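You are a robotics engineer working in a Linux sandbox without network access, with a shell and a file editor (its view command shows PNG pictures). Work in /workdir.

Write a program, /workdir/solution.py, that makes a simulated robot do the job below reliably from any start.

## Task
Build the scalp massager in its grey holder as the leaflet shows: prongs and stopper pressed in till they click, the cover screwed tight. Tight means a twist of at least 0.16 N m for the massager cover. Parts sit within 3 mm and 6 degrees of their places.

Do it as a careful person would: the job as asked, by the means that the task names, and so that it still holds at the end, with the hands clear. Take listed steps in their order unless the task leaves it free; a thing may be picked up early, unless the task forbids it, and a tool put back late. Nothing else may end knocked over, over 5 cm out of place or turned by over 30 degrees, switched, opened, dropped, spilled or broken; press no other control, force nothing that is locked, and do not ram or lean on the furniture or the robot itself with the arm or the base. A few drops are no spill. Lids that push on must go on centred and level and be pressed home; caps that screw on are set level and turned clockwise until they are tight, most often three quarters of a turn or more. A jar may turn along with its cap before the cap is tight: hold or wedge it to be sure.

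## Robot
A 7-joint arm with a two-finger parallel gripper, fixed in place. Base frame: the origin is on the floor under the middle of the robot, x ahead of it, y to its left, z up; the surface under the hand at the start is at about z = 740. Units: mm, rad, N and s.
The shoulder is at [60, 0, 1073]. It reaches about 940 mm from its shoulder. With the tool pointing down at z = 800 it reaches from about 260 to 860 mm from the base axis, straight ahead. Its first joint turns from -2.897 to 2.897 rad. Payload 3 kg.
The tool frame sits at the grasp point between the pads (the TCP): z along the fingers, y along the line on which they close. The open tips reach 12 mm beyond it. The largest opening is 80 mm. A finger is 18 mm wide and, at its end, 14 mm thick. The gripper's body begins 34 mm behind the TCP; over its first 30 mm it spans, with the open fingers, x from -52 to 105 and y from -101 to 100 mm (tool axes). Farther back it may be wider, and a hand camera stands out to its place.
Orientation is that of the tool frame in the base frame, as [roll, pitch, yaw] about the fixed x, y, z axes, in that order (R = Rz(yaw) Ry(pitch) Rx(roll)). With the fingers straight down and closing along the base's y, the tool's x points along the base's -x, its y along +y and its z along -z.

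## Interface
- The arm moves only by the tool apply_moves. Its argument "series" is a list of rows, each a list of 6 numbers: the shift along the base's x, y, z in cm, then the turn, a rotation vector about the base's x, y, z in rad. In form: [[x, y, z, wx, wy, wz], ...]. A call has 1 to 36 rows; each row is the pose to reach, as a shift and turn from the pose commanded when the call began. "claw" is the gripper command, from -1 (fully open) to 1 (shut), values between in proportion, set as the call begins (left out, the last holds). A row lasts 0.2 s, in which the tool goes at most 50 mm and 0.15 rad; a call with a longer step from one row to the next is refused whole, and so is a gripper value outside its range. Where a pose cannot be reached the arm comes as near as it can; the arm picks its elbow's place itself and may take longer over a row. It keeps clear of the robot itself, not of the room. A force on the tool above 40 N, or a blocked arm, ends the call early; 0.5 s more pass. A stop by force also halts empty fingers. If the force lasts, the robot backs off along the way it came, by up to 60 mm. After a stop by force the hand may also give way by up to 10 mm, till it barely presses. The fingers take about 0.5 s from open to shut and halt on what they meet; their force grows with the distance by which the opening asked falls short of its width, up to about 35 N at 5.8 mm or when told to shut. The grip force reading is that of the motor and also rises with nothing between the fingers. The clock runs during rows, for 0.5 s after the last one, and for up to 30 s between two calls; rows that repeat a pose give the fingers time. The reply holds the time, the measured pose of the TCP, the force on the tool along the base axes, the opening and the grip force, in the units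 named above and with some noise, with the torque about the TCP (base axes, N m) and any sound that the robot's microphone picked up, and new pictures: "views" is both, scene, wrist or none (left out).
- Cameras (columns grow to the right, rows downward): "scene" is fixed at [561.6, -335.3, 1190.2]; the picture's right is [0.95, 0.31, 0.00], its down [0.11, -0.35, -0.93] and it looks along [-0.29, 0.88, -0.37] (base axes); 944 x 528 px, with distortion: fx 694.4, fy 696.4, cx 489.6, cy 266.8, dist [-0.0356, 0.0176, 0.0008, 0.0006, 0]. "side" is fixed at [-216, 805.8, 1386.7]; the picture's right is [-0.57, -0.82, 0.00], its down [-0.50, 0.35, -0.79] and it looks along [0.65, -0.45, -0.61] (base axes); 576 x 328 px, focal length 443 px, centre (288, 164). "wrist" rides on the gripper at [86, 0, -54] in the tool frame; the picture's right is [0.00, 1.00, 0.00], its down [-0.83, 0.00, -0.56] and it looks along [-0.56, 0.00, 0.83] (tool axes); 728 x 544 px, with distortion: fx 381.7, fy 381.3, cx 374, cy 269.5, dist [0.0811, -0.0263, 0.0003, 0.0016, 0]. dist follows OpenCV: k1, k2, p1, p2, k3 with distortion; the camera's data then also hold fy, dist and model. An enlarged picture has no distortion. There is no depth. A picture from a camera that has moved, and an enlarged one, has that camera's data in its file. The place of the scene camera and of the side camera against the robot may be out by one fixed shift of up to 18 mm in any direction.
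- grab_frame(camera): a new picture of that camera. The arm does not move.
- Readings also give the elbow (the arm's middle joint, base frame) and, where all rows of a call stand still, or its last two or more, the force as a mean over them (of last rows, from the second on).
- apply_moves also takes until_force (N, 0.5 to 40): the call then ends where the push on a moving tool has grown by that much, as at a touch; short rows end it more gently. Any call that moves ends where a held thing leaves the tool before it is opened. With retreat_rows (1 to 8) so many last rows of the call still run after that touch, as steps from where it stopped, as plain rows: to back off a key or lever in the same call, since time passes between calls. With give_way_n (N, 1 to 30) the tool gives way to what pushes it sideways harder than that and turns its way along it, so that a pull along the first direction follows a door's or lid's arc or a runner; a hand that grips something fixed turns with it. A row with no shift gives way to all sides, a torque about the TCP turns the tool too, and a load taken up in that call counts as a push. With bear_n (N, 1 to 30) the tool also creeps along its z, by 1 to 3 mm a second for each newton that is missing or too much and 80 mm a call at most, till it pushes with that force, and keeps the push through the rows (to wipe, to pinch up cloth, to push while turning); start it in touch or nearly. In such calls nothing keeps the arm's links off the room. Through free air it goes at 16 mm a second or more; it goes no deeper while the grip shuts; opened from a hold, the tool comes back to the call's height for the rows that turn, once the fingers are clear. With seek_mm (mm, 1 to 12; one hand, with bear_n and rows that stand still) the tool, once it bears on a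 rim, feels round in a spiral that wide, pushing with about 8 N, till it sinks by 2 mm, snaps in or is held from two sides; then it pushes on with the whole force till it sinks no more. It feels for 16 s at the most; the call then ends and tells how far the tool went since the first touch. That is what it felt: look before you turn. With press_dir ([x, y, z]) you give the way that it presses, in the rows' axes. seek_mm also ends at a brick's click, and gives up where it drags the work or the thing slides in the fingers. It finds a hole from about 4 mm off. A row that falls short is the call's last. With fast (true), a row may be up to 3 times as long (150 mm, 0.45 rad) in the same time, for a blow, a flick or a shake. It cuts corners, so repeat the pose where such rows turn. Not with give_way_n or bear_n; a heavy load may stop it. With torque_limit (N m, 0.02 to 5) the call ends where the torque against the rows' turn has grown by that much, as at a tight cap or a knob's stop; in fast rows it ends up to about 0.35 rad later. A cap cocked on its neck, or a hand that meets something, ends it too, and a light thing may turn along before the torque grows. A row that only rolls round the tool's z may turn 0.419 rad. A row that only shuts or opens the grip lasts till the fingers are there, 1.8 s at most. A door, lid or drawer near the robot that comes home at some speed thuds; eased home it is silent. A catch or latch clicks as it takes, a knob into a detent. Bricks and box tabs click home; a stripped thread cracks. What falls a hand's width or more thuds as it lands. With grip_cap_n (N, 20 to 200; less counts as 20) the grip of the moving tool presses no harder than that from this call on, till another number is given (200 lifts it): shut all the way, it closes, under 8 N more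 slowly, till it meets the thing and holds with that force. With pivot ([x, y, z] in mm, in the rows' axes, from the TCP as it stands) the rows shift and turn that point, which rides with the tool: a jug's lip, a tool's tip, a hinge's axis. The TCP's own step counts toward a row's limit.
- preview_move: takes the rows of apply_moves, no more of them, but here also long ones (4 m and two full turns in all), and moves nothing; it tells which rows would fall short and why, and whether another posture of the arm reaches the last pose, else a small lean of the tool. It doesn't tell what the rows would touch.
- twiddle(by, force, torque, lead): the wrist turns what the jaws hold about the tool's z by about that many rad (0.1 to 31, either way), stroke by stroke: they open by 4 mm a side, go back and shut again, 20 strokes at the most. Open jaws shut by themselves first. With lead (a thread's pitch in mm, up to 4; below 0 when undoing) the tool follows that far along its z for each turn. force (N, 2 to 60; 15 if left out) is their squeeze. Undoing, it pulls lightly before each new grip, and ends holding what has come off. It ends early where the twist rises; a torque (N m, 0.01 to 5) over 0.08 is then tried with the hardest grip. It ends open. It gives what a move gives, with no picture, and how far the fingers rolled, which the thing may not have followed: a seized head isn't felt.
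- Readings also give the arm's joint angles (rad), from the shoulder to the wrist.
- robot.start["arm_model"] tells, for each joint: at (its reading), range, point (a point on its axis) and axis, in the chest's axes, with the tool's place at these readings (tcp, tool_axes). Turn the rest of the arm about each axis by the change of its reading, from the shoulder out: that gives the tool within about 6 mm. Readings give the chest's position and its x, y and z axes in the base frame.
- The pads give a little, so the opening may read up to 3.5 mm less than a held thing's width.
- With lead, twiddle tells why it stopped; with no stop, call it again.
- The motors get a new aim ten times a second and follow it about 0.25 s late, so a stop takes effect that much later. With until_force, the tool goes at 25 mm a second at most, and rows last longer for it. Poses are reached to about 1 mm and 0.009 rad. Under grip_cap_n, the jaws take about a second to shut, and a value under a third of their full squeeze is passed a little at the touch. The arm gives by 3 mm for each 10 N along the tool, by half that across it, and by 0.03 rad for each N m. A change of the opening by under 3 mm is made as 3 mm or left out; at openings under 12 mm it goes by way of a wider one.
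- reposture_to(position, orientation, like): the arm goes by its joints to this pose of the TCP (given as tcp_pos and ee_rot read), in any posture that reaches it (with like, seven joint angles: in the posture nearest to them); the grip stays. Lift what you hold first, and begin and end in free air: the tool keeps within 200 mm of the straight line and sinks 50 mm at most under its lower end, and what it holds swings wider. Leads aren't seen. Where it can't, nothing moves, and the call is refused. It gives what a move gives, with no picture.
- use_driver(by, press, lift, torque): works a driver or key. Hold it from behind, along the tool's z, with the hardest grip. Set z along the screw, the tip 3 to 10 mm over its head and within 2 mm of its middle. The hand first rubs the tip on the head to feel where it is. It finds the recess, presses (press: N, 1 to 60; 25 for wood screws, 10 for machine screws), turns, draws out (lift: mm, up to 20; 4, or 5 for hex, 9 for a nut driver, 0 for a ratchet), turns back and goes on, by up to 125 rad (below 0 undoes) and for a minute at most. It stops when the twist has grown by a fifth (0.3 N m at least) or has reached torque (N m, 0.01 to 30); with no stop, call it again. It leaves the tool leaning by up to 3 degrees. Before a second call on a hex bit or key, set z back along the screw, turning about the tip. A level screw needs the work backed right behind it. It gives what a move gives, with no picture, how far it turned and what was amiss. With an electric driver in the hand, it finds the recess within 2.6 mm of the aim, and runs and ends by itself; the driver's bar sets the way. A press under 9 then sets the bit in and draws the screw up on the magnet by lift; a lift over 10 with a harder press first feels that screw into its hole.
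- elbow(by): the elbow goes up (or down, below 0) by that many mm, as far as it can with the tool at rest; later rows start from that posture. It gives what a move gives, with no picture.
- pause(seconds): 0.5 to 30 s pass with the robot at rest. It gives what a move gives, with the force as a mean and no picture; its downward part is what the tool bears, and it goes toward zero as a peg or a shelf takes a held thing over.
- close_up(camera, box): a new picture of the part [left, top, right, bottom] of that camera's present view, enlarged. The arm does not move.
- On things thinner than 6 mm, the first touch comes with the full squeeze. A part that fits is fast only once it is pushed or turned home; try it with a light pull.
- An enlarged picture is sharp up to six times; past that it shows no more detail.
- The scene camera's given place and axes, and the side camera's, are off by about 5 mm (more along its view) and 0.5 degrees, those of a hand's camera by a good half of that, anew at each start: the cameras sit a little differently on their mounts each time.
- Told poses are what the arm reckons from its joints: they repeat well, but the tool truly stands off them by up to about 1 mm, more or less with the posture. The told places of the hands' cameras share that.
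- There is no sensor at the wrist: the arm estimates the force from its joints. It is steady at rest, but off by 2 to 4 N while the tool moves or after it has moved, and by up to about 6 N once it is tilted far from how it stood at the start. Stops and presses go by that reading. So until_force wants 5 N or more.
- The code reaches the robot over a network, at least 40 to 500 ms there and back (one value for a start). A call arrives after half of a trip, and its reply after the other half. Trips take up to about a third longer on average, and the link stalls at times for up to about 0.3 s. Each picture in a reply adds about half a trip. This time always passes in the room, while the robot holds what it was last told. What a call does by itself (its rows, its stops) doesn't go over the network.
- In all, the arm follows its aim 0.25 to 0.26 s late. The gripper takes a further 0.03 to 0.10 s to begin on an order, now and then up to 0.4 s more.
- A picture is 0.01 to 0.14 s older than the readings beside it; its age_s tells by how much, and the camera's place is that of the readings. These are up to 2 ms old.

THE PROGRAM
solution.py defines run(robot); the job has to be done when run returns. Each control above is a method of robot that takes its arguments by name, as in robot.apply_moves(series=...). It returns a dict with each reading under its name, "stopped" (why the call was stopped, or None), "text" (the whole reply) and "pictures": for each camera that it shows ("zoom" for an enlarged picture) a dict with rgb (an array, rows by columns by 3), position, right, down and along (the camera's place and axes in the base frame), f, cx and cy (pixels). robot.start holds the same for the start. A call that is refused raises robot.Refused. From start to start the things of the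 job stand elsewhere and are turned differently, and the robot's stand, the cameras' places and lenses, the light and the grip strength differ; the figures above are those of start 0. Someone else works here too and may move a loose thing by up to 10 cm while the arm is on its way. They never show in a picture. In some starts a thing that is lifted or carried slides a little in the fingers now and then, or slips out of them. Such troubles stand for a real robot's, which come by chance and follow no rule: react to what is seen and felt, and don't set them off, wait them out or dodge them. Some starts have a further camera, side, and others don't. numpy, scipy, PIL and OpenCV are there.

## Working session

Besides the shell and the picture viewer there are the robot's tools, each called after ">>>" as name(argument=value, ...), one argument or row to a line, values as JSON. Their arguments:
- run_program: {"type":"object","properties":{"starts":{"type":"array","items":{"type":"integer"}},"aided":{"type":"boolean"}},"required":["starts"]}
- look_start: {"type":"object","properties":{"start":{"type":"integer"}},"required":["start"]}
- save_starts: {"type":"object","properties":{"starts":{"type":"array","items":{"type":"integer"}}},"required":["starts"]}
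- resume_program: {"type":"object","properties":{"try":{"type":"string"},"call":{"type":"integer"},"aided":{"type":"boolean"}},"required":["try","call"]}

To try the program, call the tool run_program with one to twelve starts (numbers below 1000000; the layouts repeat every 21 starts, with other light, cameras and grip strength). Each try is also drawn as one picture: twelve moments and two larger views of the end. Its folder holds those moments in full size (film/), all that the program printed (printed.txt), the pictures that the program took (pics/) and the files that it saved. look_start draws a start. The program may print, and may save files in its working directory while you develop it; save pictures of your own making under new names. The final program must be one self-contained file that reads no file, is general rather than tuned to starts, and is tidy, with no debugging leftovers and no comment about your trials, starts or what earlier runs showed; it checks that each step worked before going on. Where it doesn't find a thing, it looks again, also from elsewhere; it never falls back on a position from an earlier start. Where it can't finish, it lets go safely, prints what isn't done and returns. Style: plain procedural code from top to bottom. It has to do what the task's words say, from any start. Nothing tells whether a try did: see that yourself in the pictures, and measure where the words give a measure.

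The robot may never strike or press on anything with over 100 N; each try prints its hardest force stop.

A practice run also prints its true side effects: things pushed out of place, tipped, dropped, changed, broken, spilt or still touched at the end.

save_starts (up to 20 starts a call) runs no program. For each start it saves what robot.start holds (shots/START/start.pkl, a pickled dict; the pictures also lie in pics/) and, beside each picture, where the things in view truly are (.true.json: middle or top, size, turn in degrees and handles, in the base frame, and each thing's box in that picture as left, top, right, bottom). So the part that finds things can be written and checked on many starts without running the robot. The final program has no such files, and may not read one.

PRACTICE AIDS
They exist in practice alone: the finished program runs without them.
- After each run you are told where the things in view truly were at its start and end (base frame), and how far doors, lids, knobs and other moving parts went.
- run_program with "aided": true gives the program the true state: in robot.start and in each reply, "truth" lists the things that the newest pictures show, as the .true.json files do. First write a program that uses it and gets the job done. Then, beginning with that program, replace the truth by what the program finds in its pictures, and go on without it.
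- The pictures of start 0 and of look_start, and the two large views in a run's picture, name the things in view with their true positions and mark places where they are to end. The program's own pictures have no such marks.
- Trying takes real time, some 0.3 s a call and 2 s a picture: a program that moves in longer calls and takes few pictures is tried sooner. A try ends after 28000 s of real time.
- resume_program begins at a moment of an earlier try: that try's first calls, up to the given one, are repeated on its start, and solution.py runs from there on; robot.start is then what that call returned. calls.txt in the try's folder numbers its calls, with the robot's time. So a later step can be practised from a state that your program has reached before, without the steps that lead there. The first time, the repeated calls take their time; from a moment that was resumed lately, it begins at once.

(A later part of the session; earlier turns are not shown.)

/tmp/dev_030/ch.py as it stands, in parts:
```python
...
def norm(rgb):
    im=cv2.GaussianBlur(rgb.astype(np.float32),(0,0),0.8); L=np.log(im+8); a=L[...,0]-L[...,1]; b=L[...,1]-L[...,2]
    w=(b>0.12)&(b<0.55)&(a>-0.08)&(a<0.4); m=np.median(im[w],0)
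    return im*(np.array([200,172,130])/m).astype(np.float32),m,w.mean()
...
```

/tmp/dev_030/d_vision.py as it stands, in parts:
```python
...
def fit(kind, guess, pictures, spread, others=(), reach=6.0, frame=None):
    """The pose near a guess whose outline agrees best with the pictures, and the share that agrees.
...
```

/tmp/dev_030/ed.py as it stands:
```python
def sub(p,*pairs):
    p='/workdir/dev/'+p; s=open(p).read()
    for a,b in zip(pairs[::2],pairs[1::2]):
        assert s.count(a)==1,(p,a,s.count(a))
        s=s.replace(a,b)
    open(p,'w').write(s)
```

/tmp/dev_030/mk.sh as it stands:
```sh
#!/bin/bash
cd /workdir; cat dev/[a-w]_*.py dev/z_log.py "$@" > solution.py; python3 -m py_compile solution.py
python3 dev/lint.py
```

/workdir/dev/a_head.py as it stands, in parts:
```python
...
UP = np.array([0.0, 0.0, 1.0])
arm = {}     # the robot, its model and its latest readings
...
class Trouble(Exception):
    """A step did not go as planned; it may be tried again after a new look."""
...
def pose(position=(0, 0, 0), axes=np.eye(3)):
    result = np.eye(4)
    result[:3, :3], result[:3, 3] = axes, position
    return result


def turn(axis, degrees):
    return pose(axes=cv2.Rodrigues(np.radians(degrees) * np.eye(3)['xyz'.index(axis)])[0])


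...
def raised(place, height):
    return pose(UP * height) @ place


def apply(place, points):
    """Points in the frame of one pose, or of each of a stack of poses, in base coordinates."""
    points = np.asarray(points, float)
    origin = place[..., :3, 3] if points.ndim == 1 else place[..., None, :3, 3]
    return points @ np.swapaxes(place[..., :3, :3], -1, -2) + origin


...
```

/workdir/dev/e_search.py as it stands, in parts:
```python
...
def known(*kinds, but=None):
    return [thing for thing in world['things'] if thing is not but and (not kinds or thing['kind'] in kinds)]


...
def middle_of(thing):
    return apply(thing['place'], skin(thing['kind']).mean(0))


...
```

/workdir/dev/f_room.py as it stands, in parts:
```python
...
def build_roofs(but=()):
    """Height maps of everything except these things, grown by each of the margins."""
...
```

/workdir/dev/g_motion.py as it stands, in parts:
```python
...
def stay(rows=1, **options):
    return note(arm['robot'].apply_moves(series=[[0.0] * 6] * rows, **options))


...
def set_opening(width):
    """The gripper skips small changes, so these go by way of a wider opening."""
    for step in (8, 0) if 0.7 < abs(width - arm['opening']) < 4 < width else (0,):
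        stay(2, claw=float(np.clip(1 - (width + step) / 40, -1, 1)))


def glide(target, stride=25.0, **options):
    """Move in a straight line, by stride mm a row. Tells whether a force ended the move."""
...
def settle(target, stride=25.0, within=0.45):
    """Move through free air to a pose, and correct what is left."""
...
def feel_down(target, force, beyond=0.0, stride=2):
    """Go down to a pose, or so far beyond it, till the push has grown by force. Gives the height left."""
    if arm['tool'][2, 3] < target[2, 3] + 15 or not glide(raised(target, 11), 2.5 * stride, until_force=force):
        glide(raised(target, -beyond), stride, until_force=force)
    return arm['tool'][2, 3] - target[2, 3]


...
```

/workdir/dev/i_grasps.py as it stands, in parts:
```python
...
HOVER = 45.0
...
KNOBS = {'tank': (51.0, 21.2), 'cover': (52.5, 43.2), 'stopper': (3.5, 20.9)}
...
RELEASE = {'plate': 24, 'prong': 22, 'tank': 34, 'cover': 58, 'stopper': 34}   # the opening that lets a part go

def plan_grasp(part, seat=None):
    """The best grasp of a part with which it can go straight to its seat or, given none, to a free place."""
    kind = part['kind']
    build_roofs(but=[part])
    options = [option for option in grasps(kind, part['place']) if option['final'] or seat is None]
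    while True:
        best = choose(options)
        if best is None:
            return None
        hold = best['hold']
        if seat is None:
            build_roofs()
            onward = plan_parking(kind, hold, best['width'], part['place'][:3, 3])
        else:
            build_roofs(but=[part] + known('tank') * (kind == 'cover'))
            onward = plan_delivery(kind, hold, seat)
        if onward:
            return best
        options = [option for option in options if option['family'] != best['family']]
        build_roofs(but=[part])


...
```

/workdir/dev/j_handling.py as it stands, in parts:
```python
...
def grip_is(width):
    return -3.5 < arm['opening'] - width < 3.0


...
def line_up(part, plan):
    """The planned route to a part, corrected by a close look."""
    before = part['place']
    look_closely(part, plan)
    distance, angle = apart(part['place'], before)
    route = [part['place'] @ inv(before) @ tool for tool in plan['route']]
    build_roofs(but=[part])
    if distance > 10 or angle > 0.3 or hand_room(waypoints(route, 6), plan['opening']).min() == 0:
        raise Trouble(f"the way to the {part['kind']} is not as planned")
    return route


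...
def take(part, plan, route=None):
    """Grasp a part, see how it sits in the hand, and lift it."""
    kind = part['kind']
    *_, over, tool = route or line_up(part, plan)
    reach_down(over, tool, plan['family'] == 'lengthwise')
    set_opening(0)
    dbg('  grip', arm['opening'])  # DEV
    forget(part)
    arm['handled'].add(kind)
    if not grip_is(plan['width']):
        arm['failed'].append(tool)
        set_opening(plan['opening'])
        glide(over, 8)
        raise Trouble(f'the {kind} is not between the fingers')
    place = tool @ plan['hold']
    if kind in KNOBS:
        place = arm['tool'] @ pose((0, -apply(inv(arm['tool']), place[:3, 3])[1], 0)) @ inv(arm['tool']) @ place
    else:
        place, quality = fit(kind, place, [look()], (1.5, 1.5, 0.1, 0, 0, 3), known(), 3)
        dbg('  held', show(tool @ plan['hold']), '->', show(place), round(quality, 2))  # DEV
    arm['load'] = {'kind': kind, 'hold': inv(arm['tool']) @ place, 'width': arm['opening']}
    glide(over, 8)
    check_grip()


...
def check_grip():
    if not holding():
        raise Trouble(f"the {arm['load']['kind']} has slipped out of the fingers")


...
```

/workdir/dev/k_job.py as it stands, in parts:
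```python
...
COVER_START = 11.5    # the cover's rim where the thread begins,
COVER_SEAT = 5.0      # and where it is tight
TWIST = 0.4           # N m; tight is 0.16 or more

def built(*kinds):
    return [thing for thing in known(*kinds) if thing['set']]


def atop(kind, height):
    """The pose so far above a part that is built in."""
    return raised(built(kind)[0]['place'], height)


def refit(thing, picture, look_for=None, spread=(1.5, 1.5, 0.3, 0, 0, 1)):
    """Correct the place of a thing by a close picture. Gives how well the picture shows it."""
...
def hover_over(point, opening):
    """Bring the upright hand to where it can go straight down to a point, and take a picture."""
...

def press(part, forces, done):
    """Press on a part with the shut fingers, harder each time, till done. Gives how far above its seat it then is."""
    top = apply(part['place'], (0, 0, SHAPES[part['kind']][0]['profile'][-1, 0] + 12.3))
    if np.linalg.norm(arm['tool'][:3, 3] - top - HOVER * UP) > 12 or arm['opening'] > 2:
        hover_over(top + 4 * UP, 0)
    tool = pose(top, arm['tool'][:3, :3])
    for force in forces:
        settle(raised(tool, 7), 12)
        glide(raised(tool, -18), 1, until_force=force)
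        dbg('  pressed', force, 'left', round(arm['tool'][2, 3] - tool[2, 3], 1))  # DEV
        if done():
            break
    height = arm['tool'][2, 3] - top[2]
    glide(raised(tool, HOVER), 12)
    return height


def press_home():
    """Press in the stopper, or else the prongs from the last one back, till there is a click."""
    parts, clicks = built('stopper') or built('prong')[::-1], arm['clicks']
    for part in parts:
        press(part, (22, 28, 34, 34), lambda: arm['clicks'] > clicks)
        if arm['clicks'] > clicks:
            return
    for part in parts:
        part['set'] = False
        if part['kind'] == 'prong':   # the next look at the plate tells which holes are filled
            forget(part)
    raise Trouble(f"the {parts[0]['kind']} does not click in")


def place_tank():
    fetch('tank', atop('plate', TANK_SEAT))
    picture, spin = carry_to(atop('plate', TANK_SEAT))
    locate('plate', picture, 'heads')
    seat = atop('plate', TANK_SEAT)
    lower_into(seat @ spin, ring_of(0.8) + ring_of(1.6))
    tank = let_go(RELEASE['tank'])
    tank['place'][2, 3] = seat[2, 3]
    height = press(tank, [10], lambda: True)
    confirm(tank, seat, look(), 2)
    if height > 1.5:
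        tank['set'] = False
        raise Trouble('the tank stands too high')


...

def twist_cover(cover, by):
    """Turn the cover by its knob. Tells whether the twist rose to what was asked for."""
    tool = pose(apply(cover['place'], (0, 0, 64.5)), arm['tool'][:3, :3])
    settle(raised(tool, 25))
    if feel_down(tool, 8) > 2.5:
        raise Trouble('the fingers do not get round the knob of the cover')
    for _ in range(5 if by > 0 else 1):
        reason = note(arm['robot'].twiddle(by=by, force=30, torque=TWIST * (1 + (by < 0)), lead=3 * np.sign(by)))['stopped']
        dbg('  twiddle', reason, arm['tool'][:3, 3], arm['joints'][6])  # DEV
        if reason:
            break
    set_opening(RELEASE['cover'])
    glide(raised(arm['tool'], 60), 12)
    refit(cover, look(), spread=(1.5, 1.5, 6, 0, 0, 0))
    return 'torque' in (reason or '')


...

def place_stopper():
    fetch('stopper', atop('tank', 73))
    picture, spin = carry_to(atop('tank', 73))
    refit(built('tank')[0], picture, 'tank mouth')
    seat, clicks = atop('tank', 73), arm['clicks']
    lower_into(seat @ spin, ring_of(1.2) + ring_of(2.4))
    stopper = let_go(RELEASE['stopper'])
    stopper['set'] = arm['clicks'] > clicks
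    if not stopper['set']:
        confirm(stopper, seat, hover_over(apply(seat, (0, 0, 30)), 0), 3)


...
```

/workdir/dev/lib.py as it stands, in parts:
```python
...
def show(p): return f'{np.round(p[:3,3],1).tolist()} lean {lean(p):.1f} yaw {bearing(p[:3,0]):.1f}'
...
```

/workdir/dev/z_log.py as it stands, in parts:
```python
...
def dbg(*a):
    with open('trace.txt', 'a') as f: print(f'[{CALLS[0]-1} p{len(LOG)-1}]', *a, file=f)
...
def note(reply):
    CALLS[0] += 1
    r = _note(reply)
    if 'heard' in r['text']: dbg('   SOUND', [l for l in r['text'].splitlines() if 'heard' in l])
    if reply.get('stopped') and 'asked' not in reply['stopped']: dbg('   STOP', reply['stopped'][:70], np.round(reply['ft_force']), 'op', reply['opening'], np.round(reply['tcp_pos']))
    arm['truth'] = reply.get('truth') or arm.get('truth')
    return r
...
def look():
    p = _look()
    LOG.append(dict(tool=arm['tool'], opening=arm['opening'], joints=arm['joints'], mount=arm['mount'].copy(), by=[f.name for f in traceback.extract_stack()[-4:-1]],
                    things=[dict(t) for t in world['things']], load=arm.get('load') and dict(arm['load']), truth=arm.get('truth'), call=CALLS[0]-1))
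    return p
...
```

```bash
cd /workdir; cat runs/040_start5/trace.txt | cut -c1-150
```

```text
[1 p-1] twiddle the twist at the wrist rose to [444.  358.8 854.4] j7 -0.339 Fz 1.3 Tz -0.02 65.6 767.3
[3 p-1] bear  [444.2 359.  854.3] j7 -0.339 Fz 12.5 Tz 0.0 42.4 770.2
[8 p-1] 0 j7 -0.326 Tz 0.13 Fz 12.1 z 854.4 42.4
[13 p-1] 1 j7 -0.305 Tz 0.06 Fz 11.3 z 854.4 42.4
[18 p-1] 2 j7 -0.288 Tz 0.25 Fz 10.3 z 854.4 42.4
[23 p-1] 3 j7 -0.271 Tz 0.2 Fz 9.9 z 854.4 42.4
[28 p-1] 4 j7 -0.251 Tz 0.16 Fz 10.6 z 854.4 42.4
[33 p-1] 5 j7 -0.236 Tz 0.24 Fz 7.5 z 854.4 42.4
[38 p-1] 6 j7 -0.22 Tz 0.37 Fz 6.8 z 854.4 42.4
[43 p-1] 7 j7 -0.195 Tz -0.02 Fz 7.3 z 854.3 42.4
[48 p-1] 8 j7 -0.18 Tz 0.23 Fz 8.0 z 854.3 42.4
[53 p-1] 9 j7 -0.159 Tz 0.25 Fz 6.5 z 854.3 42.4
[58 p-1] 10 j7 -0.143 Tz 0.19 Fz 6.6 z 854.3 42.4
[63 p-1] 11 j7 -0.12 Tz 0.15 Fz 7.1 z 854.3 42.4
[68 p-1] 12 j7 -0.105 Tz 0.42 Fz 7.4 z 854.3 42.4
[73 p-1] 13 j7 -0.099 Tz 1.04 Fz 7.8 z 854.3 42.4
[78 p-1] 14 j7 -0.082 Tz 0.92 Fz 8.1 z 854.2 42.6
[83 p-1] 15 j7 -0.059 Tz 0.91 Fz 7.8 z 854.0 42.8
[88 p-1] 16 j7 -0.04 Tz 0.79 Fz 8.8 z 853.9 42.8
[93 p-1] 17 j7 -0.024 Tz 0.88 Fz 8.5 z 853.6 43.0
[98 p-1] 18 j7 -0.005 Tz 0.69 Fz 7.4 z 853.5 43.0
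[103 p-1] 19 j7 0.017 Tz 0.83 Fz 7.7 z 853.3 43.2
[108 p-1] 20 j7 0.035 Tz 0.75 Fz 8.2 z 853.2 43.2
[113 p-1] 21 j7 0.054 Tz 0.63 Fz 8.6 z 853.2 43.2
[116 p0]   refit cover [444.3, 360.2, 788.6] lean 0.0 yaw -14.5 -> [445.8, 360.0, 788.5] lean 0.0 yaw -14.5 0.92
```

```bash
cd /workdir; cat > /tmp/e4.py <<'EOF'
exec(open('/workdir/dev/ed.py').read())
p='/workdir/dev/k_job.py'; s=open(p).read()
a=s.index("def twist_cover(cover, by):"); b=s.index("def place_stopper():")
s=s[:a]+'''def turn_knob(angle, torque):
    """Turn the cover clockwise, bearing down so that the ears stay in their notches. Tells whether the twist rose."""
    if not arm['low'][6] + 0.3 < arm['joints'][6] + angle < arm['high'][6] - 0.3:
        wound_back = arm['tool'] @ turn('z', -130 * np.sign(angle))
        set_opening(RELEASE['cover'])
        glide(wound_back)
    if not grip_is(KNOBS['cover'][1]):
        set_opening(0)
        if not grip_is(KNOBS['cover'][1]):
            raise Trouble('the knob of the cover is not between the fingers')
        stay(4, bear_n=12)
    rows = [[0, 0, 0, 0, 0, -angle * k / 36] for k in range(1, 37)]
    reason = note(arm['robot'].apply_moves(series=rows, bear_n=12, torque_limit=torque))['stopped']
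    dbg('  turned', angle, (reason or '')[:40], arm['tool'][:3, 3], arm['joints'][6])  # DEV
    return 'torque' in (reason or '')


def tighten():
    """Run the cover down and tighten it. The torque reading is noisy, so it has to stop twice at one place."""
    for _ in range(2):
        if note(arm['robot'].twiddle(by=16, force=30, torque=0.08, lead=3))['stopped']:
            break
    dbg('  twiddled', arm['tool'][:3, 3], arm['joints'][6])  # DEV
    stopped = False
    for _ in range(16):
        before, stopped_before = arm['joints'][6], stopped
        stopped = turn_knob(0.55, TWIST)
        if stopped and stopped_before and abs(arm['joints'][6] - before) < 0.12:
            return True
    return False


def work_on_knob(cover, action):
    """Put the fingers round the knob, act, and see how high the cover then stands. Gives what the action gave."""
    knob = apply(cover['place'], (0, 0, 64.5))
    if np.linalg.norm(arm['tool'][:3, 3] - knob - (HOVER + 17.5) * UP) > 12 or arm['opening'] < 50:
        refit(cover, hover_over(knob + 17.5 * UP, RELEASE['cover']))
    tool = pose(apply(cover['place'], (0, 0, 64.5)), arm['tool'][:3, :3])
    settle(raised(tool, 25))
    if feel_down(tool, 8) > 2.5:
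        raise Trouble('the fingers do not get round the knob of the cover')
    result = action()
    set_opening(RELEASE['cover'])
    glide(raised(arm['tool'], HOVER + 17.5), 12)
    picture = look()
    guesses = [atop('plate', height) for height in (COVER_SEAT, COVER_START)]
    fits = [fit('cover', guess, [picture], (1.5, 1.5, 3, 0, 0, 0), known(but=cover), 4) for guess in guesses]
    dbg('  cover', [(show(place), round(quality, 2)) for place, quality in fits])  # DEV
    cover['place'] = max(fits, key=second)[0]
    return result


def screw_cover():
    """Screw the cover tight; if it binds while still high, turn it back so that it starts anew."""
    cover = built('cover')[0]
    bound = work_on_knob(cover, tighten)
    cover['tight'] = bound and cover['place'][2, 3] < atop('plate', COVER_SEAT)[2, 3] + 2
    if not cover['tight']:
        if bound:
            work_on_knob(cover, lambda: [turn_knob(-2, 2) for _ in range(4)])
        raise Trouble('the cover is not screwed home')


'''+s[b:]
s=s.replace("TWIST = 0.4           # N m; tight is 0.16 or more","TWIST = 0.45          # N m; tight is 0.16 or more")
open(p,'w').write(s)
sub('i_grasps.py', '''def plan_grasp(part, seat=None):''', '''def with_contents(part):
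    """A part, and the tank if that is inside it."""
    return [part] + [tank for tank in known('tank') if np.linalg.norm(middle_of(tank) - middle_of(part)) < 30]


def plan_grasp(part, seat=None):''',
"""    build_roofs(but=[part])
    options = [option for option in grasps""", """    build_roofs(but=with_contents(part))
    options = [option for option in grasps""",
"""option['family'] != best['family']]
        build_roofs(but=[part])""", """option['family'] != best['family']]
        build_roofs(but=with_contents(part))""")
sub('j_handling.py', """    build_roofs(but=[part])
    if distance > 10""", """    build_roofs(but=with_contents(part))
    if distance > 10""",
"""    glide(over, 8)
    check_grip()
""", """    glide(raised(over, 32 * (len(with_contents(part)) > 1)), 8)
    check_grip()
""")
EOF
python3 /tmp/e4.py; grep -n "def with_contents" -A3 dev/i_grasps.py
```

```text
123:def with_contents(part):
124-    """A part, and the tank if that is inside it."""
125-    return [part] + [tank for tank in known('tank') if np.linalg.norm(middle_of(tank) - middle_of(part)) < 30]
126-
```

```bash
cd /workdir; cat > /tmp/e5.py <<'EOF'
exec(open('/workdir/dev/ed.py').read())
p='/workdir/dev/k_job.py'; s=open(p).read()
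a=s.index("def work_on_knob(cover, action):"); b=s.index("def place_stopper():")
s=s[:a]+'''def reach_knob(cover):
    """Put the open fingers round the knob of the cover."""
    top = apply(cover['place'], (0, 0, 82))
    if np.linalg.norm(arm['tool'][:3, 3] - top - HOVER * UP) > 12 or arm['opening'] < 50:
        refit(cover, hover_over(top, RELEASE['cover']))
    tool = pose(apply(cover['place'], (0, 0, 64.5)), arm['tool'][:3, :3])
    settle(raised(tool, 25))
    if feel_down(tool, 8) > 2.5:
        raise Trouble('the fingers do not get round the knob of the cover')


def leave_knob(cover):
    """Let go of the knob, and see how high the cover now stands."""
    set_opening(RELEASE['cover'])
    glide(raised(arm['tool'], HOVER + 17.5), 12)
    picture = look()
    guesses = [atop('plate', height) for height in (COVER_SEAT, COVER_START)]
    fits = [fit('cover', guess, [picture], (1.5, 1.5, 3, 0, 0, 0), known(but=cover), 4) for guess in guesses]
    dbg('  cover', [(show(place), round(quality, 2)) for place, quality in fits])  # DEV
    cover['place'] = max(fits, key=second)[0]


def screw_cover():
    """Screw the cover tight; if it binds while still high, turn it back so that it starts anew."""
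    cover = built('cover')[0]
    reach_knob(cover)
    try:
        bound = tighten()
    finally:
        leave_knob(cover)
    cover['tight'] = bound and cover['place'][2, 3] < atop('plate', COVER_SEAT)[2, 3] + 2
    if bound and not cover['tight']:
        reach_knob(cover)
        try:
            for _ in range(4):
                turn_knob(-2, 2)
        finally:
            leave_knob(cover)
    if not cover['tight']:
        raise Trouble('the cover is not screwed home')


'''+s[b:]
open(p,'w').write(s)
sub('k_job.py', '''def press(part, forces, done):
    """Press on a part with the shut fingers, harder each time, till done. Gives how far above its seat it then is."""
''', '''def press(part, forces):
    """Press on a part with the shut fingers, harder each time till it clicks. Gives how much too high it then felt."""
''', """    tool = pose(top, arm['tool'][:3, :3])
    for force""", """    tool, clicks = pose(top, arm['tool'][:3, :3]), arm['clicks']
    for force""", "        if done():\n", "        if arm['clicks'] > clicks:\n",
"press(part, (22, 28, 34, 34), lambda: arm['clicks'] > clicks)", "press(part, (22, 28, 34, 34))",
"press(tank, [10], lambda: True)", "press(tank, [10])")
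sub('i_grasps.py', "[tank for tank in known('tank') if np", "[tank for tank in known('tank', but=part) if np")
EOF
python3 /tmp/e5.py; dev/mk.sh; python3 dev/lint.py -u
```

```text
unused globals ['on_level']
```

>>> run_program(
  starts=[8,12,5,9,13,14],
)

```text
start 8: the program ran to its end; ended at 944 s after 475 calls; force stops 0; side effects: none; picture: runs/041_start8/film.png
truly, at the start (base frame, mm): prong plate middle [133.0, 537.0, 747.0], turned 4.0 degrees; oil tank middle [265.0, 594.0, 776.0], turned -103.0 degrees; roller prong middle [461.0, 606.0, 746.0], turned 90.0 degrees; roller prong middle [120.0, 385.0, 746.0], turned -49.0 degrees; roller prong middle [301.0, 330.0, 746.0], turned -6.0 degrees; roller prong middle [372.0, 614.0, 746.0], turned 122.0 degrees; roller prong middle [366.0, 590.0, 746.0], turned 62.0 degrees; massager cover middle [535.0, 455.0, 774.0], turned -71.0 degrees; filler stopper middle [547.0, 355.0, 783.0], turned -176.0 degrees; prong block middle [462.0, 350.0, 760.0], turned 4.0 degrees; address label middle [-25.0, 463.0, 815.0], turned 0.0 degrees; balm tin middle [-45.0, 355.0, 750.0], turned 0.0 degrees; label feeder middle [-25.0, 506.0, 777.0], turned 0.0 degrees
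truly, at the end (base frame, mm): prong plate middle [380.0, 510.0, 791.0], turned -2.0 degrees; oil tank middle [380.0, 511.0, 825.0], turned -118.0 degrees; roller prong middle [364.0, 527.0, 781.0], turned -31.0 degrees; roller prong middle [380.0, 510.0, 781.0], turned 12.0 degrees; roller prong middle [397.0, 526.0, 781.0], turned -171.0 degrees; roller prong middle [363.0, 494.0, 781.0], turned 119.0 degrees; roller prong middle [396.0, 493.0, 781.0], turned -123.0 degrees; massager cover middle [380.0, 510.0, 823.0], turned -87.0 degrees; filler stopper middle [380.0, 511.0, 864.0], turned -156.0 degrees; prong block middle [462.0, 350.0, 760.0], turned 4.0 degrees; massager leaflet middle [350.0, 787.0, 873.0], turned 9.0 degrees; address label middle [-25.0, 463.0, 815.0], turned 0.0 degrees
truly, parts that move: pink mailer right inner wall turns from 90 (shut) to 0 (open) degrees: 0 at the start, 0 to 0 on the way, 0 at the end; pink mailer right wall top turns from 90 (shut) to 0 (open) degrees: 0 at the start, 0 to 0 on the way, 0 at the end; pink mailer right outer wall turns from 90 (shut) to 0 (open) degrees: -0 at the start, -0 to -0 on the way, -0 at the end; pink mailer right front ear turns from 90 (shut) to 0 (open) degrees: -0 at the start, -0 to -0 on the way, -0 at the end
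place prong: the prong is no longer where it was
The massager is built.
cpu 135 74 pics 476 calls 6 clicks

start 12: the program ran to its end; ended at 1120 s after 554 calls; force stops 0; side effects: none; picture: runs/041_start12/film.png
truly, at the start (base frame, mm): prong plate middle [361.0, 376.0, 747.0], turned 106.0 degrees; oil tank middle [373.0, 510.0, 776.0], turned -87.0 degrees; roller prong middle [463.0, 610.0, 746.0], turned 47.0 degrees; roller prong middle [563.0, 635.0, 746.0], turned 32.0 degrees; roller prong middle [317.0, 630.0, 746.0], turned 103.0 degrees; roller prong middle [786.0, 435.0, 746.0], turned -9.0 degrees; roller prong middle [624.0, 581.0, 746.0], turned 84.0 degrees; massager cover middle [739.0, 529.0, 774.0], turned -147.0 degrees; filler stopper middle [700.0, 393.0, 783.0], turned -165.0 degrees; address label middle [175.0, 463.0, 815.0], turned 0.0 degrees; label feeder middle [175.0, 506.0, 777.0], turned 0.0 degrees; pink mailer right inner wall middle [63.0, 438.0, 741.0], turned to 0.0 degrees (shut 90.0, open 0.0); balm tin middle [155.0, 355.0, 750.0], turned 0.0 degrees; pink mailer right wall top middle [31.0, 438.0, 741.0], turned to 0.0 degrees (shut 90.0, open 0.0); pink mailer right back ear middle [-9.0, 526.0, 741.0], turned to 0.0 degrees (shut 90.0, open 0.0); pink mailer right outer wall middle [-2.0, 439.0, 741.0], turned to -0.0 degrees (shut 90.0, open 0.0)
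truly, at the end (base frame, mm): prong plate middle [580.0, 511.0, 791.0], turned 179.0 degrees; oil tank middle [581.0, 511.0, 825.0], turned -56.0 degrees; roller prong middle [564.0, 495.0, 781.0], turned 166.0 degrees; roller prong middle [597.0, 527.0, 781.0], turned -153.0 degrees; roller prong middle [596.0, 494.0, 781.0], turned 113.0 degrees; roller prong middle [580.0, 511.0, 781.0], turned -68.0 degrees; roller prong middle [564.0, 527.0, 781.0], turned -4.0 degrees; massager cover middle [580.0, 511.0, 823.0], turned 138.0 degrees; filler stopper middle [581.0, 511.0, 864.0], turned -155.0 degrees; prong block middle [618.0, 371.0, 760.0], turned 15.0 degrees; massager leaflet middle [469.0, 781.0, 873.0], turned -3.0 degrees; address label middle [175.0, 463.0, 815.0], turned 0.0 degrees
truly, parts that move: pink mailer right inner wall turns from 90 (shut) to 0 (open) degrees: 0 at the start, 0 to 0 on the way, 0 at the end; pink mailer right wall top turns from 90 (shut) to 0 (open) degrees: 0 at the start, 0 to 0 on the way, 0 at the end; pink mailer right back ear turns from 90 (shut) to 0 (open) degrees: 0 at the start, 0 to 0 on the way, 0 at the end; pink mailer right outer wall turns from 90 (shut) to 0 (open) degrees: -0 at the start, -0 to -0 on the way, -0 at the end; pink mailer right lid wing turns from 90 (shut) to 0 (open) degrees: 0 at the start, 0 to 0 on the way, 0 at the end
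The massager is built.
cpu 188 83 pics 555 calls 6 clicks

start 5: the program ran to its end; ended at 850 s after 475 calls; force stops 0; side effects: none; picture: runs/041_start5/film.png
truly, at the start (base frame, mm): prong plate middle [531.0, 602.0, 747.0], turned -71.0 degrees; oil tank middle [657.0, 485.0, 776.0], turned -82.0 degrees; roller prong middle [604.0, 410.0, 746.0], turned 171.0 degrees; roller prong middle [331.0, 343.0, 746.0], turned -165.0 degrees; roller prong middle [599.0, 344.0, 746.0], turned -8.0 degrees; roller prong middle [512.0, 360.0, 752.0], turned 58.0 degrees; roller prong middle [516.0, 265.0, 746.0], turned -91.0 degrees; massager cover middle [421.0, 213.0, 774.0], turned 134.0 degrees; filler stopper middle [284.0, 425.0, 783.0], turned 45.0 degrees; prong block middle [344.0, 486.0, 760.0], turned -135.0 degrees
truly, at the end (base frame, mm): prong plate middle [445.0, 360.0, 791.0], turned 43.0 degrees; oil tank middle [445.0, 360.0, 825.0], turned -85.0 degrees; roller prong middle [445.0, 360.0, 781.0], turned -15.0 degrees; roller prong middle [446.0, 383.0, 781.0], turned -56.0 degrees; roller prong middle [422.0, 361.0, 781.0], turned -14.0 degrees; roller prong middle [444.0, 337.0, 781.0], turned 103.0 degrees; roller prong middle [468.0, 360.0, 781.0], turned 165.0 degrees; massager cover middle [445.0, 360.0, 823.0], turned 148.0 degrees; filler stopper middle [445.0, 360.0, 864.0], turned 25.0 degrees; prong block middle [344.0, 485.0, 760.0], turned -135.0 degrees; massager leaflet middle [692.0, 233.0, 873.0], turned -132.0 degrees
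truly, parts that move: pink mailer right inner wall turns from 90 (shut) to 0 (open) degrees: 0 at the start, 0 to 0 on the way, 0 at the end; pink mailer right wall top turns from 90 (shut) to 0 (open) degrees: 0 at the start, 0 to 0 on the way, 0 at the end
place plate: the plate has slid in the fingers
The massager is built.
cpu 75 77 pics 476 calls 6 clicks

start 9: the program ran to its end; ended at 1041 s after 472 calls; force stops 0; side effects: none; picture: runs/041_start9/film.png
truly, at the start (base frame, mm): prong plate middle [647.0, 215.0, 747.0], turned 145.0 degrees; oil tank middle [782.0, 215.0, 776.0], turned -75.0 degrees; roller prong middle [774.0, -65.0, 746.0], turned -114.0 degrees; roller prong middle [673.0, -49.0, 746.0], turned -129.0 degrees; roller prong middle [721.0, 105.0, 746.0], turned -103.0 degrees; roller prong middle [843.0, 113.0, 746.0], turned -95.0 degrees; roller prong middle [679.0, -143.0, 746.0], turned -81.0 degrees; massager cover middle [816.0, -138.0, 774.0], turned 81.0 degrees; filler stopper middle [588.0, -125.0, 783.0], turned 84.0 degrees; prong block middle [598.0, -41.0, 760.0], turned -96.0 degrees
truly, at the end (base frame, mm): prong plate middle [760.0, 20.0, 791.0], turned 88.0 degrees; oil tank middle [760.0, 20.0, 825.0], turned -106.0 degrees; roller prong middle [777.0, 36.0, 781.0], turned 99.0 degrees; roller prong middle [776.0, 3.0, 781.0], turned 121.0 degrees; roller prong middle [744.0, 37.0, 781.0], turned -169.0 degrees; roller prong middle [743.0, 4.0, 781.0], turned -108.0 degrees; roller prong middle [760.0, 20.0, 781.0], turned -96.0 degrees; massager cover middle [760.0, 20.0, 823.0], turned 4.0 degrees; filler stopper middle [760.0, 20.0, 864.0], turned -171.0 degrees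; prong block middle [598.0, -41.0, 760.0], turned -96.0 degrees; massager leaflet middle [1013.0, 122.0, 873.0], turned -88.0 degrees; address label middle [713.0, 425.0, 815.0], turned -90.0 degrees
truly, parts that move: pink mailer right inner wall turns from 90 (shut) to 0 (open) degrees: 0 at the start, 0 to 0 on the way, 0 at the end; pink mailer right wall top turns from 90 (shut) to 0 (open) degrees: 0 at the start, 0 to 0 on the way, 0 at the end; pink mailer right front ear turns from 90 (shut) to 0 (open) degrees: -0 at the start, -0 to -0 on the way, -0 at the end
The massager is built.
cpu 91 76 pics 473 calls 6 clicks

start 13: the program ran to its end; ended at 779 s after 437 calls; force stops 0; side effects: none; picture: runs/041_start13/film.png
truly, at the start (base frame, mm): prong plate middle [567.0, -394.0, 747.0], turned -123.0 degrees; oil tank middle [665.0, -497.0, 776.0], turned -101.0 degrees; roller prong middle [484.0, -627.0, 746.0], turned -96.0 degrees; roller prong middle [423.0, -656.0, 746.0], turned 153.0 degrees; roller prong middle [537.0, -499.0, 746.0], turned 146.0 degrees; roller prong middle [353.0, -513.0, 746.0], turned 22.0 degrees; roller prong middle [515.0, -495.0, 746.0], turned -76.0 degrees; massager cover middle [511.0, -755.0, 774.0], turned 115.0 degrees; filler stopper middle [346.0, -594.0, 783.0], turned 45.0 degrees; prong block middle [406.0, -534.0, 760.0], turned -135.0 degrees
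truly, at the end (base frame, mm): prong plate middle [551.0, -594.0, 791.0], turned -137.0 degrees; oil tank middle [550.0, -595.0, 825.0], turned -146.0 degrees; roller prong middle [552.0, -571.0, 781.0], turned 88.0 degrees; roller prong middle [528.0, -594.0, 781.0], turned -164.0 degrees; roller prong middle [550.0, -617.0, 781.0], turned -137.0 degrees; roller prong middle [551.0, -594.0, 781.0], turned 170.0 degrees; roller prong middle [574.0, -595.0, 781.0], turned 14.0 degrees; massager cover middle [551.0, -594.0, 823.0], turned 129.0 degrees; filler stopper middle [550.0, -595.0, 864.0], turned 116.0 degrees; prong block middle [406.0, -534.0, 760.0], turned -135.0 degrees; massager leaflet middle [786.0, -753.0, 873.0], turned -141.0 degrees; address label middle [805.0, -275.0, 815.0], turned -135.0 degrees
truly, parts that move: pink mailer right inner wall turns from 90 (shut) to 0 (open) degrees: 0 at the start, 0 to 0 on the way, 0 at the end; pink mailer right wall top turns from 90 (shut) to 0 (open) degrees: 0 at the start, 0 to 0 on the way, 0 at the end; pink mailer right front ear turns from 90 (shut) to 0 (open) degrees: -0 at the start, -0 to -0 on the way, -0 at the end; pink mailer right outer wall turns from 90 (shut) to 0 (open) degrees: -0 at the start, -0 to -0 on the way, -0 at the end
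The massager is built.
cpu 55 68 pics 438 calls 6 clicks

start 14: the program ran to its end; ended at 779 s after 456 calls; force stops 0; side effects: none; picture: runs/041_start14/film.png
truly, at the start (base frame, mm): prong plate middle [269.0, 626.0, 747.0], turned 157.0 degrees; oil tank middle [549.0, 690.0, 776.0], turned -134.0 degrees; roller prong middle [608.0, 411.0, 746.0], turned -142.0 degrees; roller prong middle [508.0, 286.0, 746.0], turned -110.0 degrees; roller prong middle [423.0, 604.0, 746.0], turned -126.0 degrees; roller prong middle [613.0, 611.0, 746.0], turned 134.0 degrees; roller prong middle [349.0, 526.0, 746.0], turned -44.0 degrees; massager cover middle [688.0, 442.0, 774.0], turned -41.0 degrees; filler stopper middle [539.0, 346.0, 783.0], turned 133.0 degrees; prong block middle [481.0, 407.0, 760.0], turned -47.0 degrees
truly, at the end (base frame, mm): prong plate middle [524.0, 552.0, 791.0], turned 134.0 degrees; oil tank middle [524.0, 552.0, 825.0], turned 165.0 degrees; roller prong middle [524.0, 552.0, 781.0], turned -36.0 degrees; roller prong middle [524.0, 575.0, 781.0], turned 170.0 degrees; massager cover middle [524.0, 552.0, 823.0], turned -44.0 degrees; filler stopper middle [524.0, 552.0, 864.0], turned 139.0 degrees; prong block middle [481.0, 407.0, 760.0], turned -47.0 degrees; massager leaflet middle [698.0, 767.0, 873.0], turned -48.0 degrees; address label middle [204.0, 805.0, 815.0], turned -45.0 degrees
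truly, parts that move: pink mailer right inner wall turns from 90 (shut) to 0 (open) degrees: 0 at the start, 0 to 0 on the way, 0 at the end; pink mailer right wall top turns from 90 (shut) to 0 (open) degrees: 0 at the start, 0 to 0 on the way, 0 at the end; pink mailer right outer wall turns from 90 (shut) to 0 (open) degrees: -0 at the start, -0 to -0 on the way, -0 at the end
place prong: the arm was stopped on its way: the held thing left the tool
place prong: the prong is no longer where it was
place prong: the tank is no longer where it was
The massager is built.
cpu 75 77 pics 457 calls 6 clicks
```

```bash
cd /workdir; rm -rf /tmp/dev_041; cp -r dev /tmp/dev_041
for s in 8 12 5 9 13 14; do echo "== $s"; grep -h "twiddled\|turned\|  cover \|TROUBLE\|lowered tank\|lowered stopper\|lowered plate\|refit stopper\|refit tank" runs/041_start$s/trace.txt | sed -E 's/ lean [0-9.]+//g; s/ yaw [-0-9.]+//g; s/, /,/g; s/  +/ /g; s/stopped in row//; s/: the torque.*the  ?\[/ [/; s/np.float64//g' | cut -c1-120; done | head -120
```

```text
== 8
[71 p17] lowered plate [0. 0. 0.] left -0.3
[254 p42] TROUBLE place_prong the prong is no longer where it was
[393 p62] lowered tank [0. 0. 0.] left 2.6
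[402 p64] refit tank [380.9,512.3,788.9] -> [381.3,511.3,789.1] 0.86
[419 p67] refit tank [381.3,511.3,789.1] -> [381.7,511.2,789.0] 0.98
[437 p68] twiddled [379.6 509.9 853. ] 0.73
[440 p68] turned 0.55  26: the torque grew by th [380.8 509.7 852.1] 1.061
[441 p68] turned 0.55  3 [381. 509.6 852.1] 1.073
[444 p69] cover [('[380.4,510.2,788.7]',(0.71)),('[380.3,510.2,788.8]',(0.7))]
[458 p72] refit tank mouth [381.7,511.2,789.0] -> [379.6,510.0,788.4] 1.0
[464 p72] lowered stopper [0. 0. 0.] left 0.0
[469 p73] refit stopper [379.6,510.5,861.4] -> [379.8,510.7,862.1] 0.89
== 12
[100 p22] lowered plate [0. 0. 0.] left 0.3
[467 p71] lowered tank [0. 0. 0.] left 2.3
[478 p73] refit tank [580.4,510.3,788.8] -> [579.3,510.7,788.6] 0.81
[496 p76] refit tank [579.3,510.7,788.6] -> [580.1,510.1,788.7] 1.0
[513 p77] twiddled [579.5 509.8 853.9] 0.81
[516 p77] turned 0.55  6 [580.5 510.2 853.4] 0.866
[517 p77] turned 0.55  26: the torque grew by th [581.9 509.3 852. ] 1.189
[518 p77] turned 0.55  4 [582.3 509.3 852. ] 1.194
[521 p78] cover [('[579.7,509.9,789.0]',(0.73)),('[579.7,509.9,789.1]',(0.73))]
[537 p81] refit tank mouth [580.1,510.1,788.7] -> [579.4,509.9,788.1] 1.0
[543 p81] lowered stopper [0. 0. 0.] left 1.4
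[548 p82] refit stopper [580.2,510.4,862.4] -> [579.8,510.1,862.6] 0.93
== 5
[70 p19] TROUBLE place_plate the plate has slid in the fingers
[102 p24] lowered plate [0. 0. 0.] left -0.3
[396 p65] lowered tank [0. 0. 0.] left 3.2
[405 p67] refit tank [445.7,360.8,788.4] -> [445.2,361.1,789.1] 0.83
[420 p70] refit tank [445.2,361.1,789.1] -> [445.5,361.0,788.9] 0.93
[436 p71] twiddled [445.1 359.4 852.8] 0.204
[439 p71] turned 0.55  19: the torque grew by th [445.3 360.2 852.7] 0.443
[440 p71] turned 0.55  3 [445.2 360.1 852.7] 0.443
[443 p72] cover [('[444.9,359.1,788.8]',(0.96)),('[444.9,359.1,788.8]',(0.96))]
[460 p75] refit tank mouth [445.5,361.0,788.9] -> [444.2,359.0,788.1] 1.0
[466 p75] lowered stopper [0. 0. 0.] left 0.4
[471 p76] refit stopper [443.9,359.0,861.5] -> [443.7,358.0,861.5] 1.0
== 9
[57 p17] lowered plate [0. 0. 0.] left -0.1
[383 p64] lowered tank [0. 0. 0.] left -0.1
[394 p66] refit tank [761.4,19.1,788.7] -> [761.3,19.7,788.8] 0.84
[411 p69] refit tank [761.3,19.7,788.8] -> [761.6,19.9,788.7] 0.99
[428 p70] twiddled [759.8 19.6 853.5] 0.922
[431 p70] turned 0.55  26: the torque grew by th [760. 20.4 853.2] 1.258
[436 p70] turned 0.55  3 [759.8 20.1 853. ] -0.785
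[437 p70] turned 0.55  3 [759.9 20.3 853. ] -0.777
[440 p71] cover [('[760.2,20.3,788.5]',(0.86)),('[760.1,20.3,788.5]',(0.86))]
[455 p74] refit tank mouth [761.6,19.9,788.7] -> [759.5,20.2,788.2] 1.0
[461 p74] lowered stopper [0. 0. 0.] left 0.1
[466 p75] refit stopper [759.6,20.2,861.3] -> [759.9,19.6,862.3] 1.0
== 13
[76 p18] lowered plate [0. 0. 0.] left -0.1
[341 p56] lowered tank [0. 0. 0.] left 7.2
[347 p56] lowered tank [0.8 0. 0. ] left 8.6
[353 p56] lowered tank [0.4 0.7 0. ] left 1.0
[364 p58] refit tank [551.7,-594.1,788.5] -> [551.6,-594.5,788.9] 0.86
[382 p61] refit tank [551.6,-594.5,788.9] -> [552.2,-594.7,789.0] 1.0
[397 p62] twiddled [ 550.8 -594.3 855. ] -0.873
[400 p62] turned 0.55  20: the torque grew by th [ 551. -594.2 854.9] -0.635
[401 p62] turned 0.55  3 [ 550.9 -594.2 854.9] -0.632
[404 p63] cover [('[550.8,-593.7,788.4]',(0.92)),('[550.8,-593.6,788.4]',(0.92))]
[420 p66] refit tank mouth [552.2,-594.7,789.0] -> [549.8,-594.2,788.7] 0.95
[426 p66] lowered stopper [0. 0. 0.] left -0.4
[431 p67] refit stopper [549.6,-594.3,861.3] -> [549.3,-594.5,861.9] 1.0
== 14
[56 p15] lowered plate [0. 0. 0.] left 0.1
[78 p19] TROUBLE place_prong the arm was stopped on its way: the held thing left the tool
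[232 p43] TROUBLE place_prong the prong is no longer where it was
[242 p46] TROUBLE place_prong the tank is no longer where it was
[373 p65] lowered tank [0. 0. 0.] left 3.9
[384 p67] refit tank [525.1,551.1,788.7] -> [524.9,551.6,788.7] 0.79
[401 p70] refit tank [524.9,551.6,788.7] -> [525.3,550.6,788.8] 0.98
[417 p71] twiddled [524.4 550.5 854.9] 0.433
[420 p71] turned 0.55  32: the torque grew by th [524.9 550.5 852.7] 0.84
[421 p71] turned 0.55  3 [525.1 550.6 852.7] 0.85
[424 p72] cover [('[524.1,550.8,788.7]',(0.92)),('[524.1,550.8,788.7]',(0.92))]
[441 p75] refit tank mouth [525.3,550.6,788.8] -> [523.4,551.1,788.3] 1.0
[447 p75] lowered stopper [0. 0. 0.] left 0.7
[452 p76] refit stopper [524.0,551.3,862.0] -> [524.1,551.3,861.7] 1.0
```

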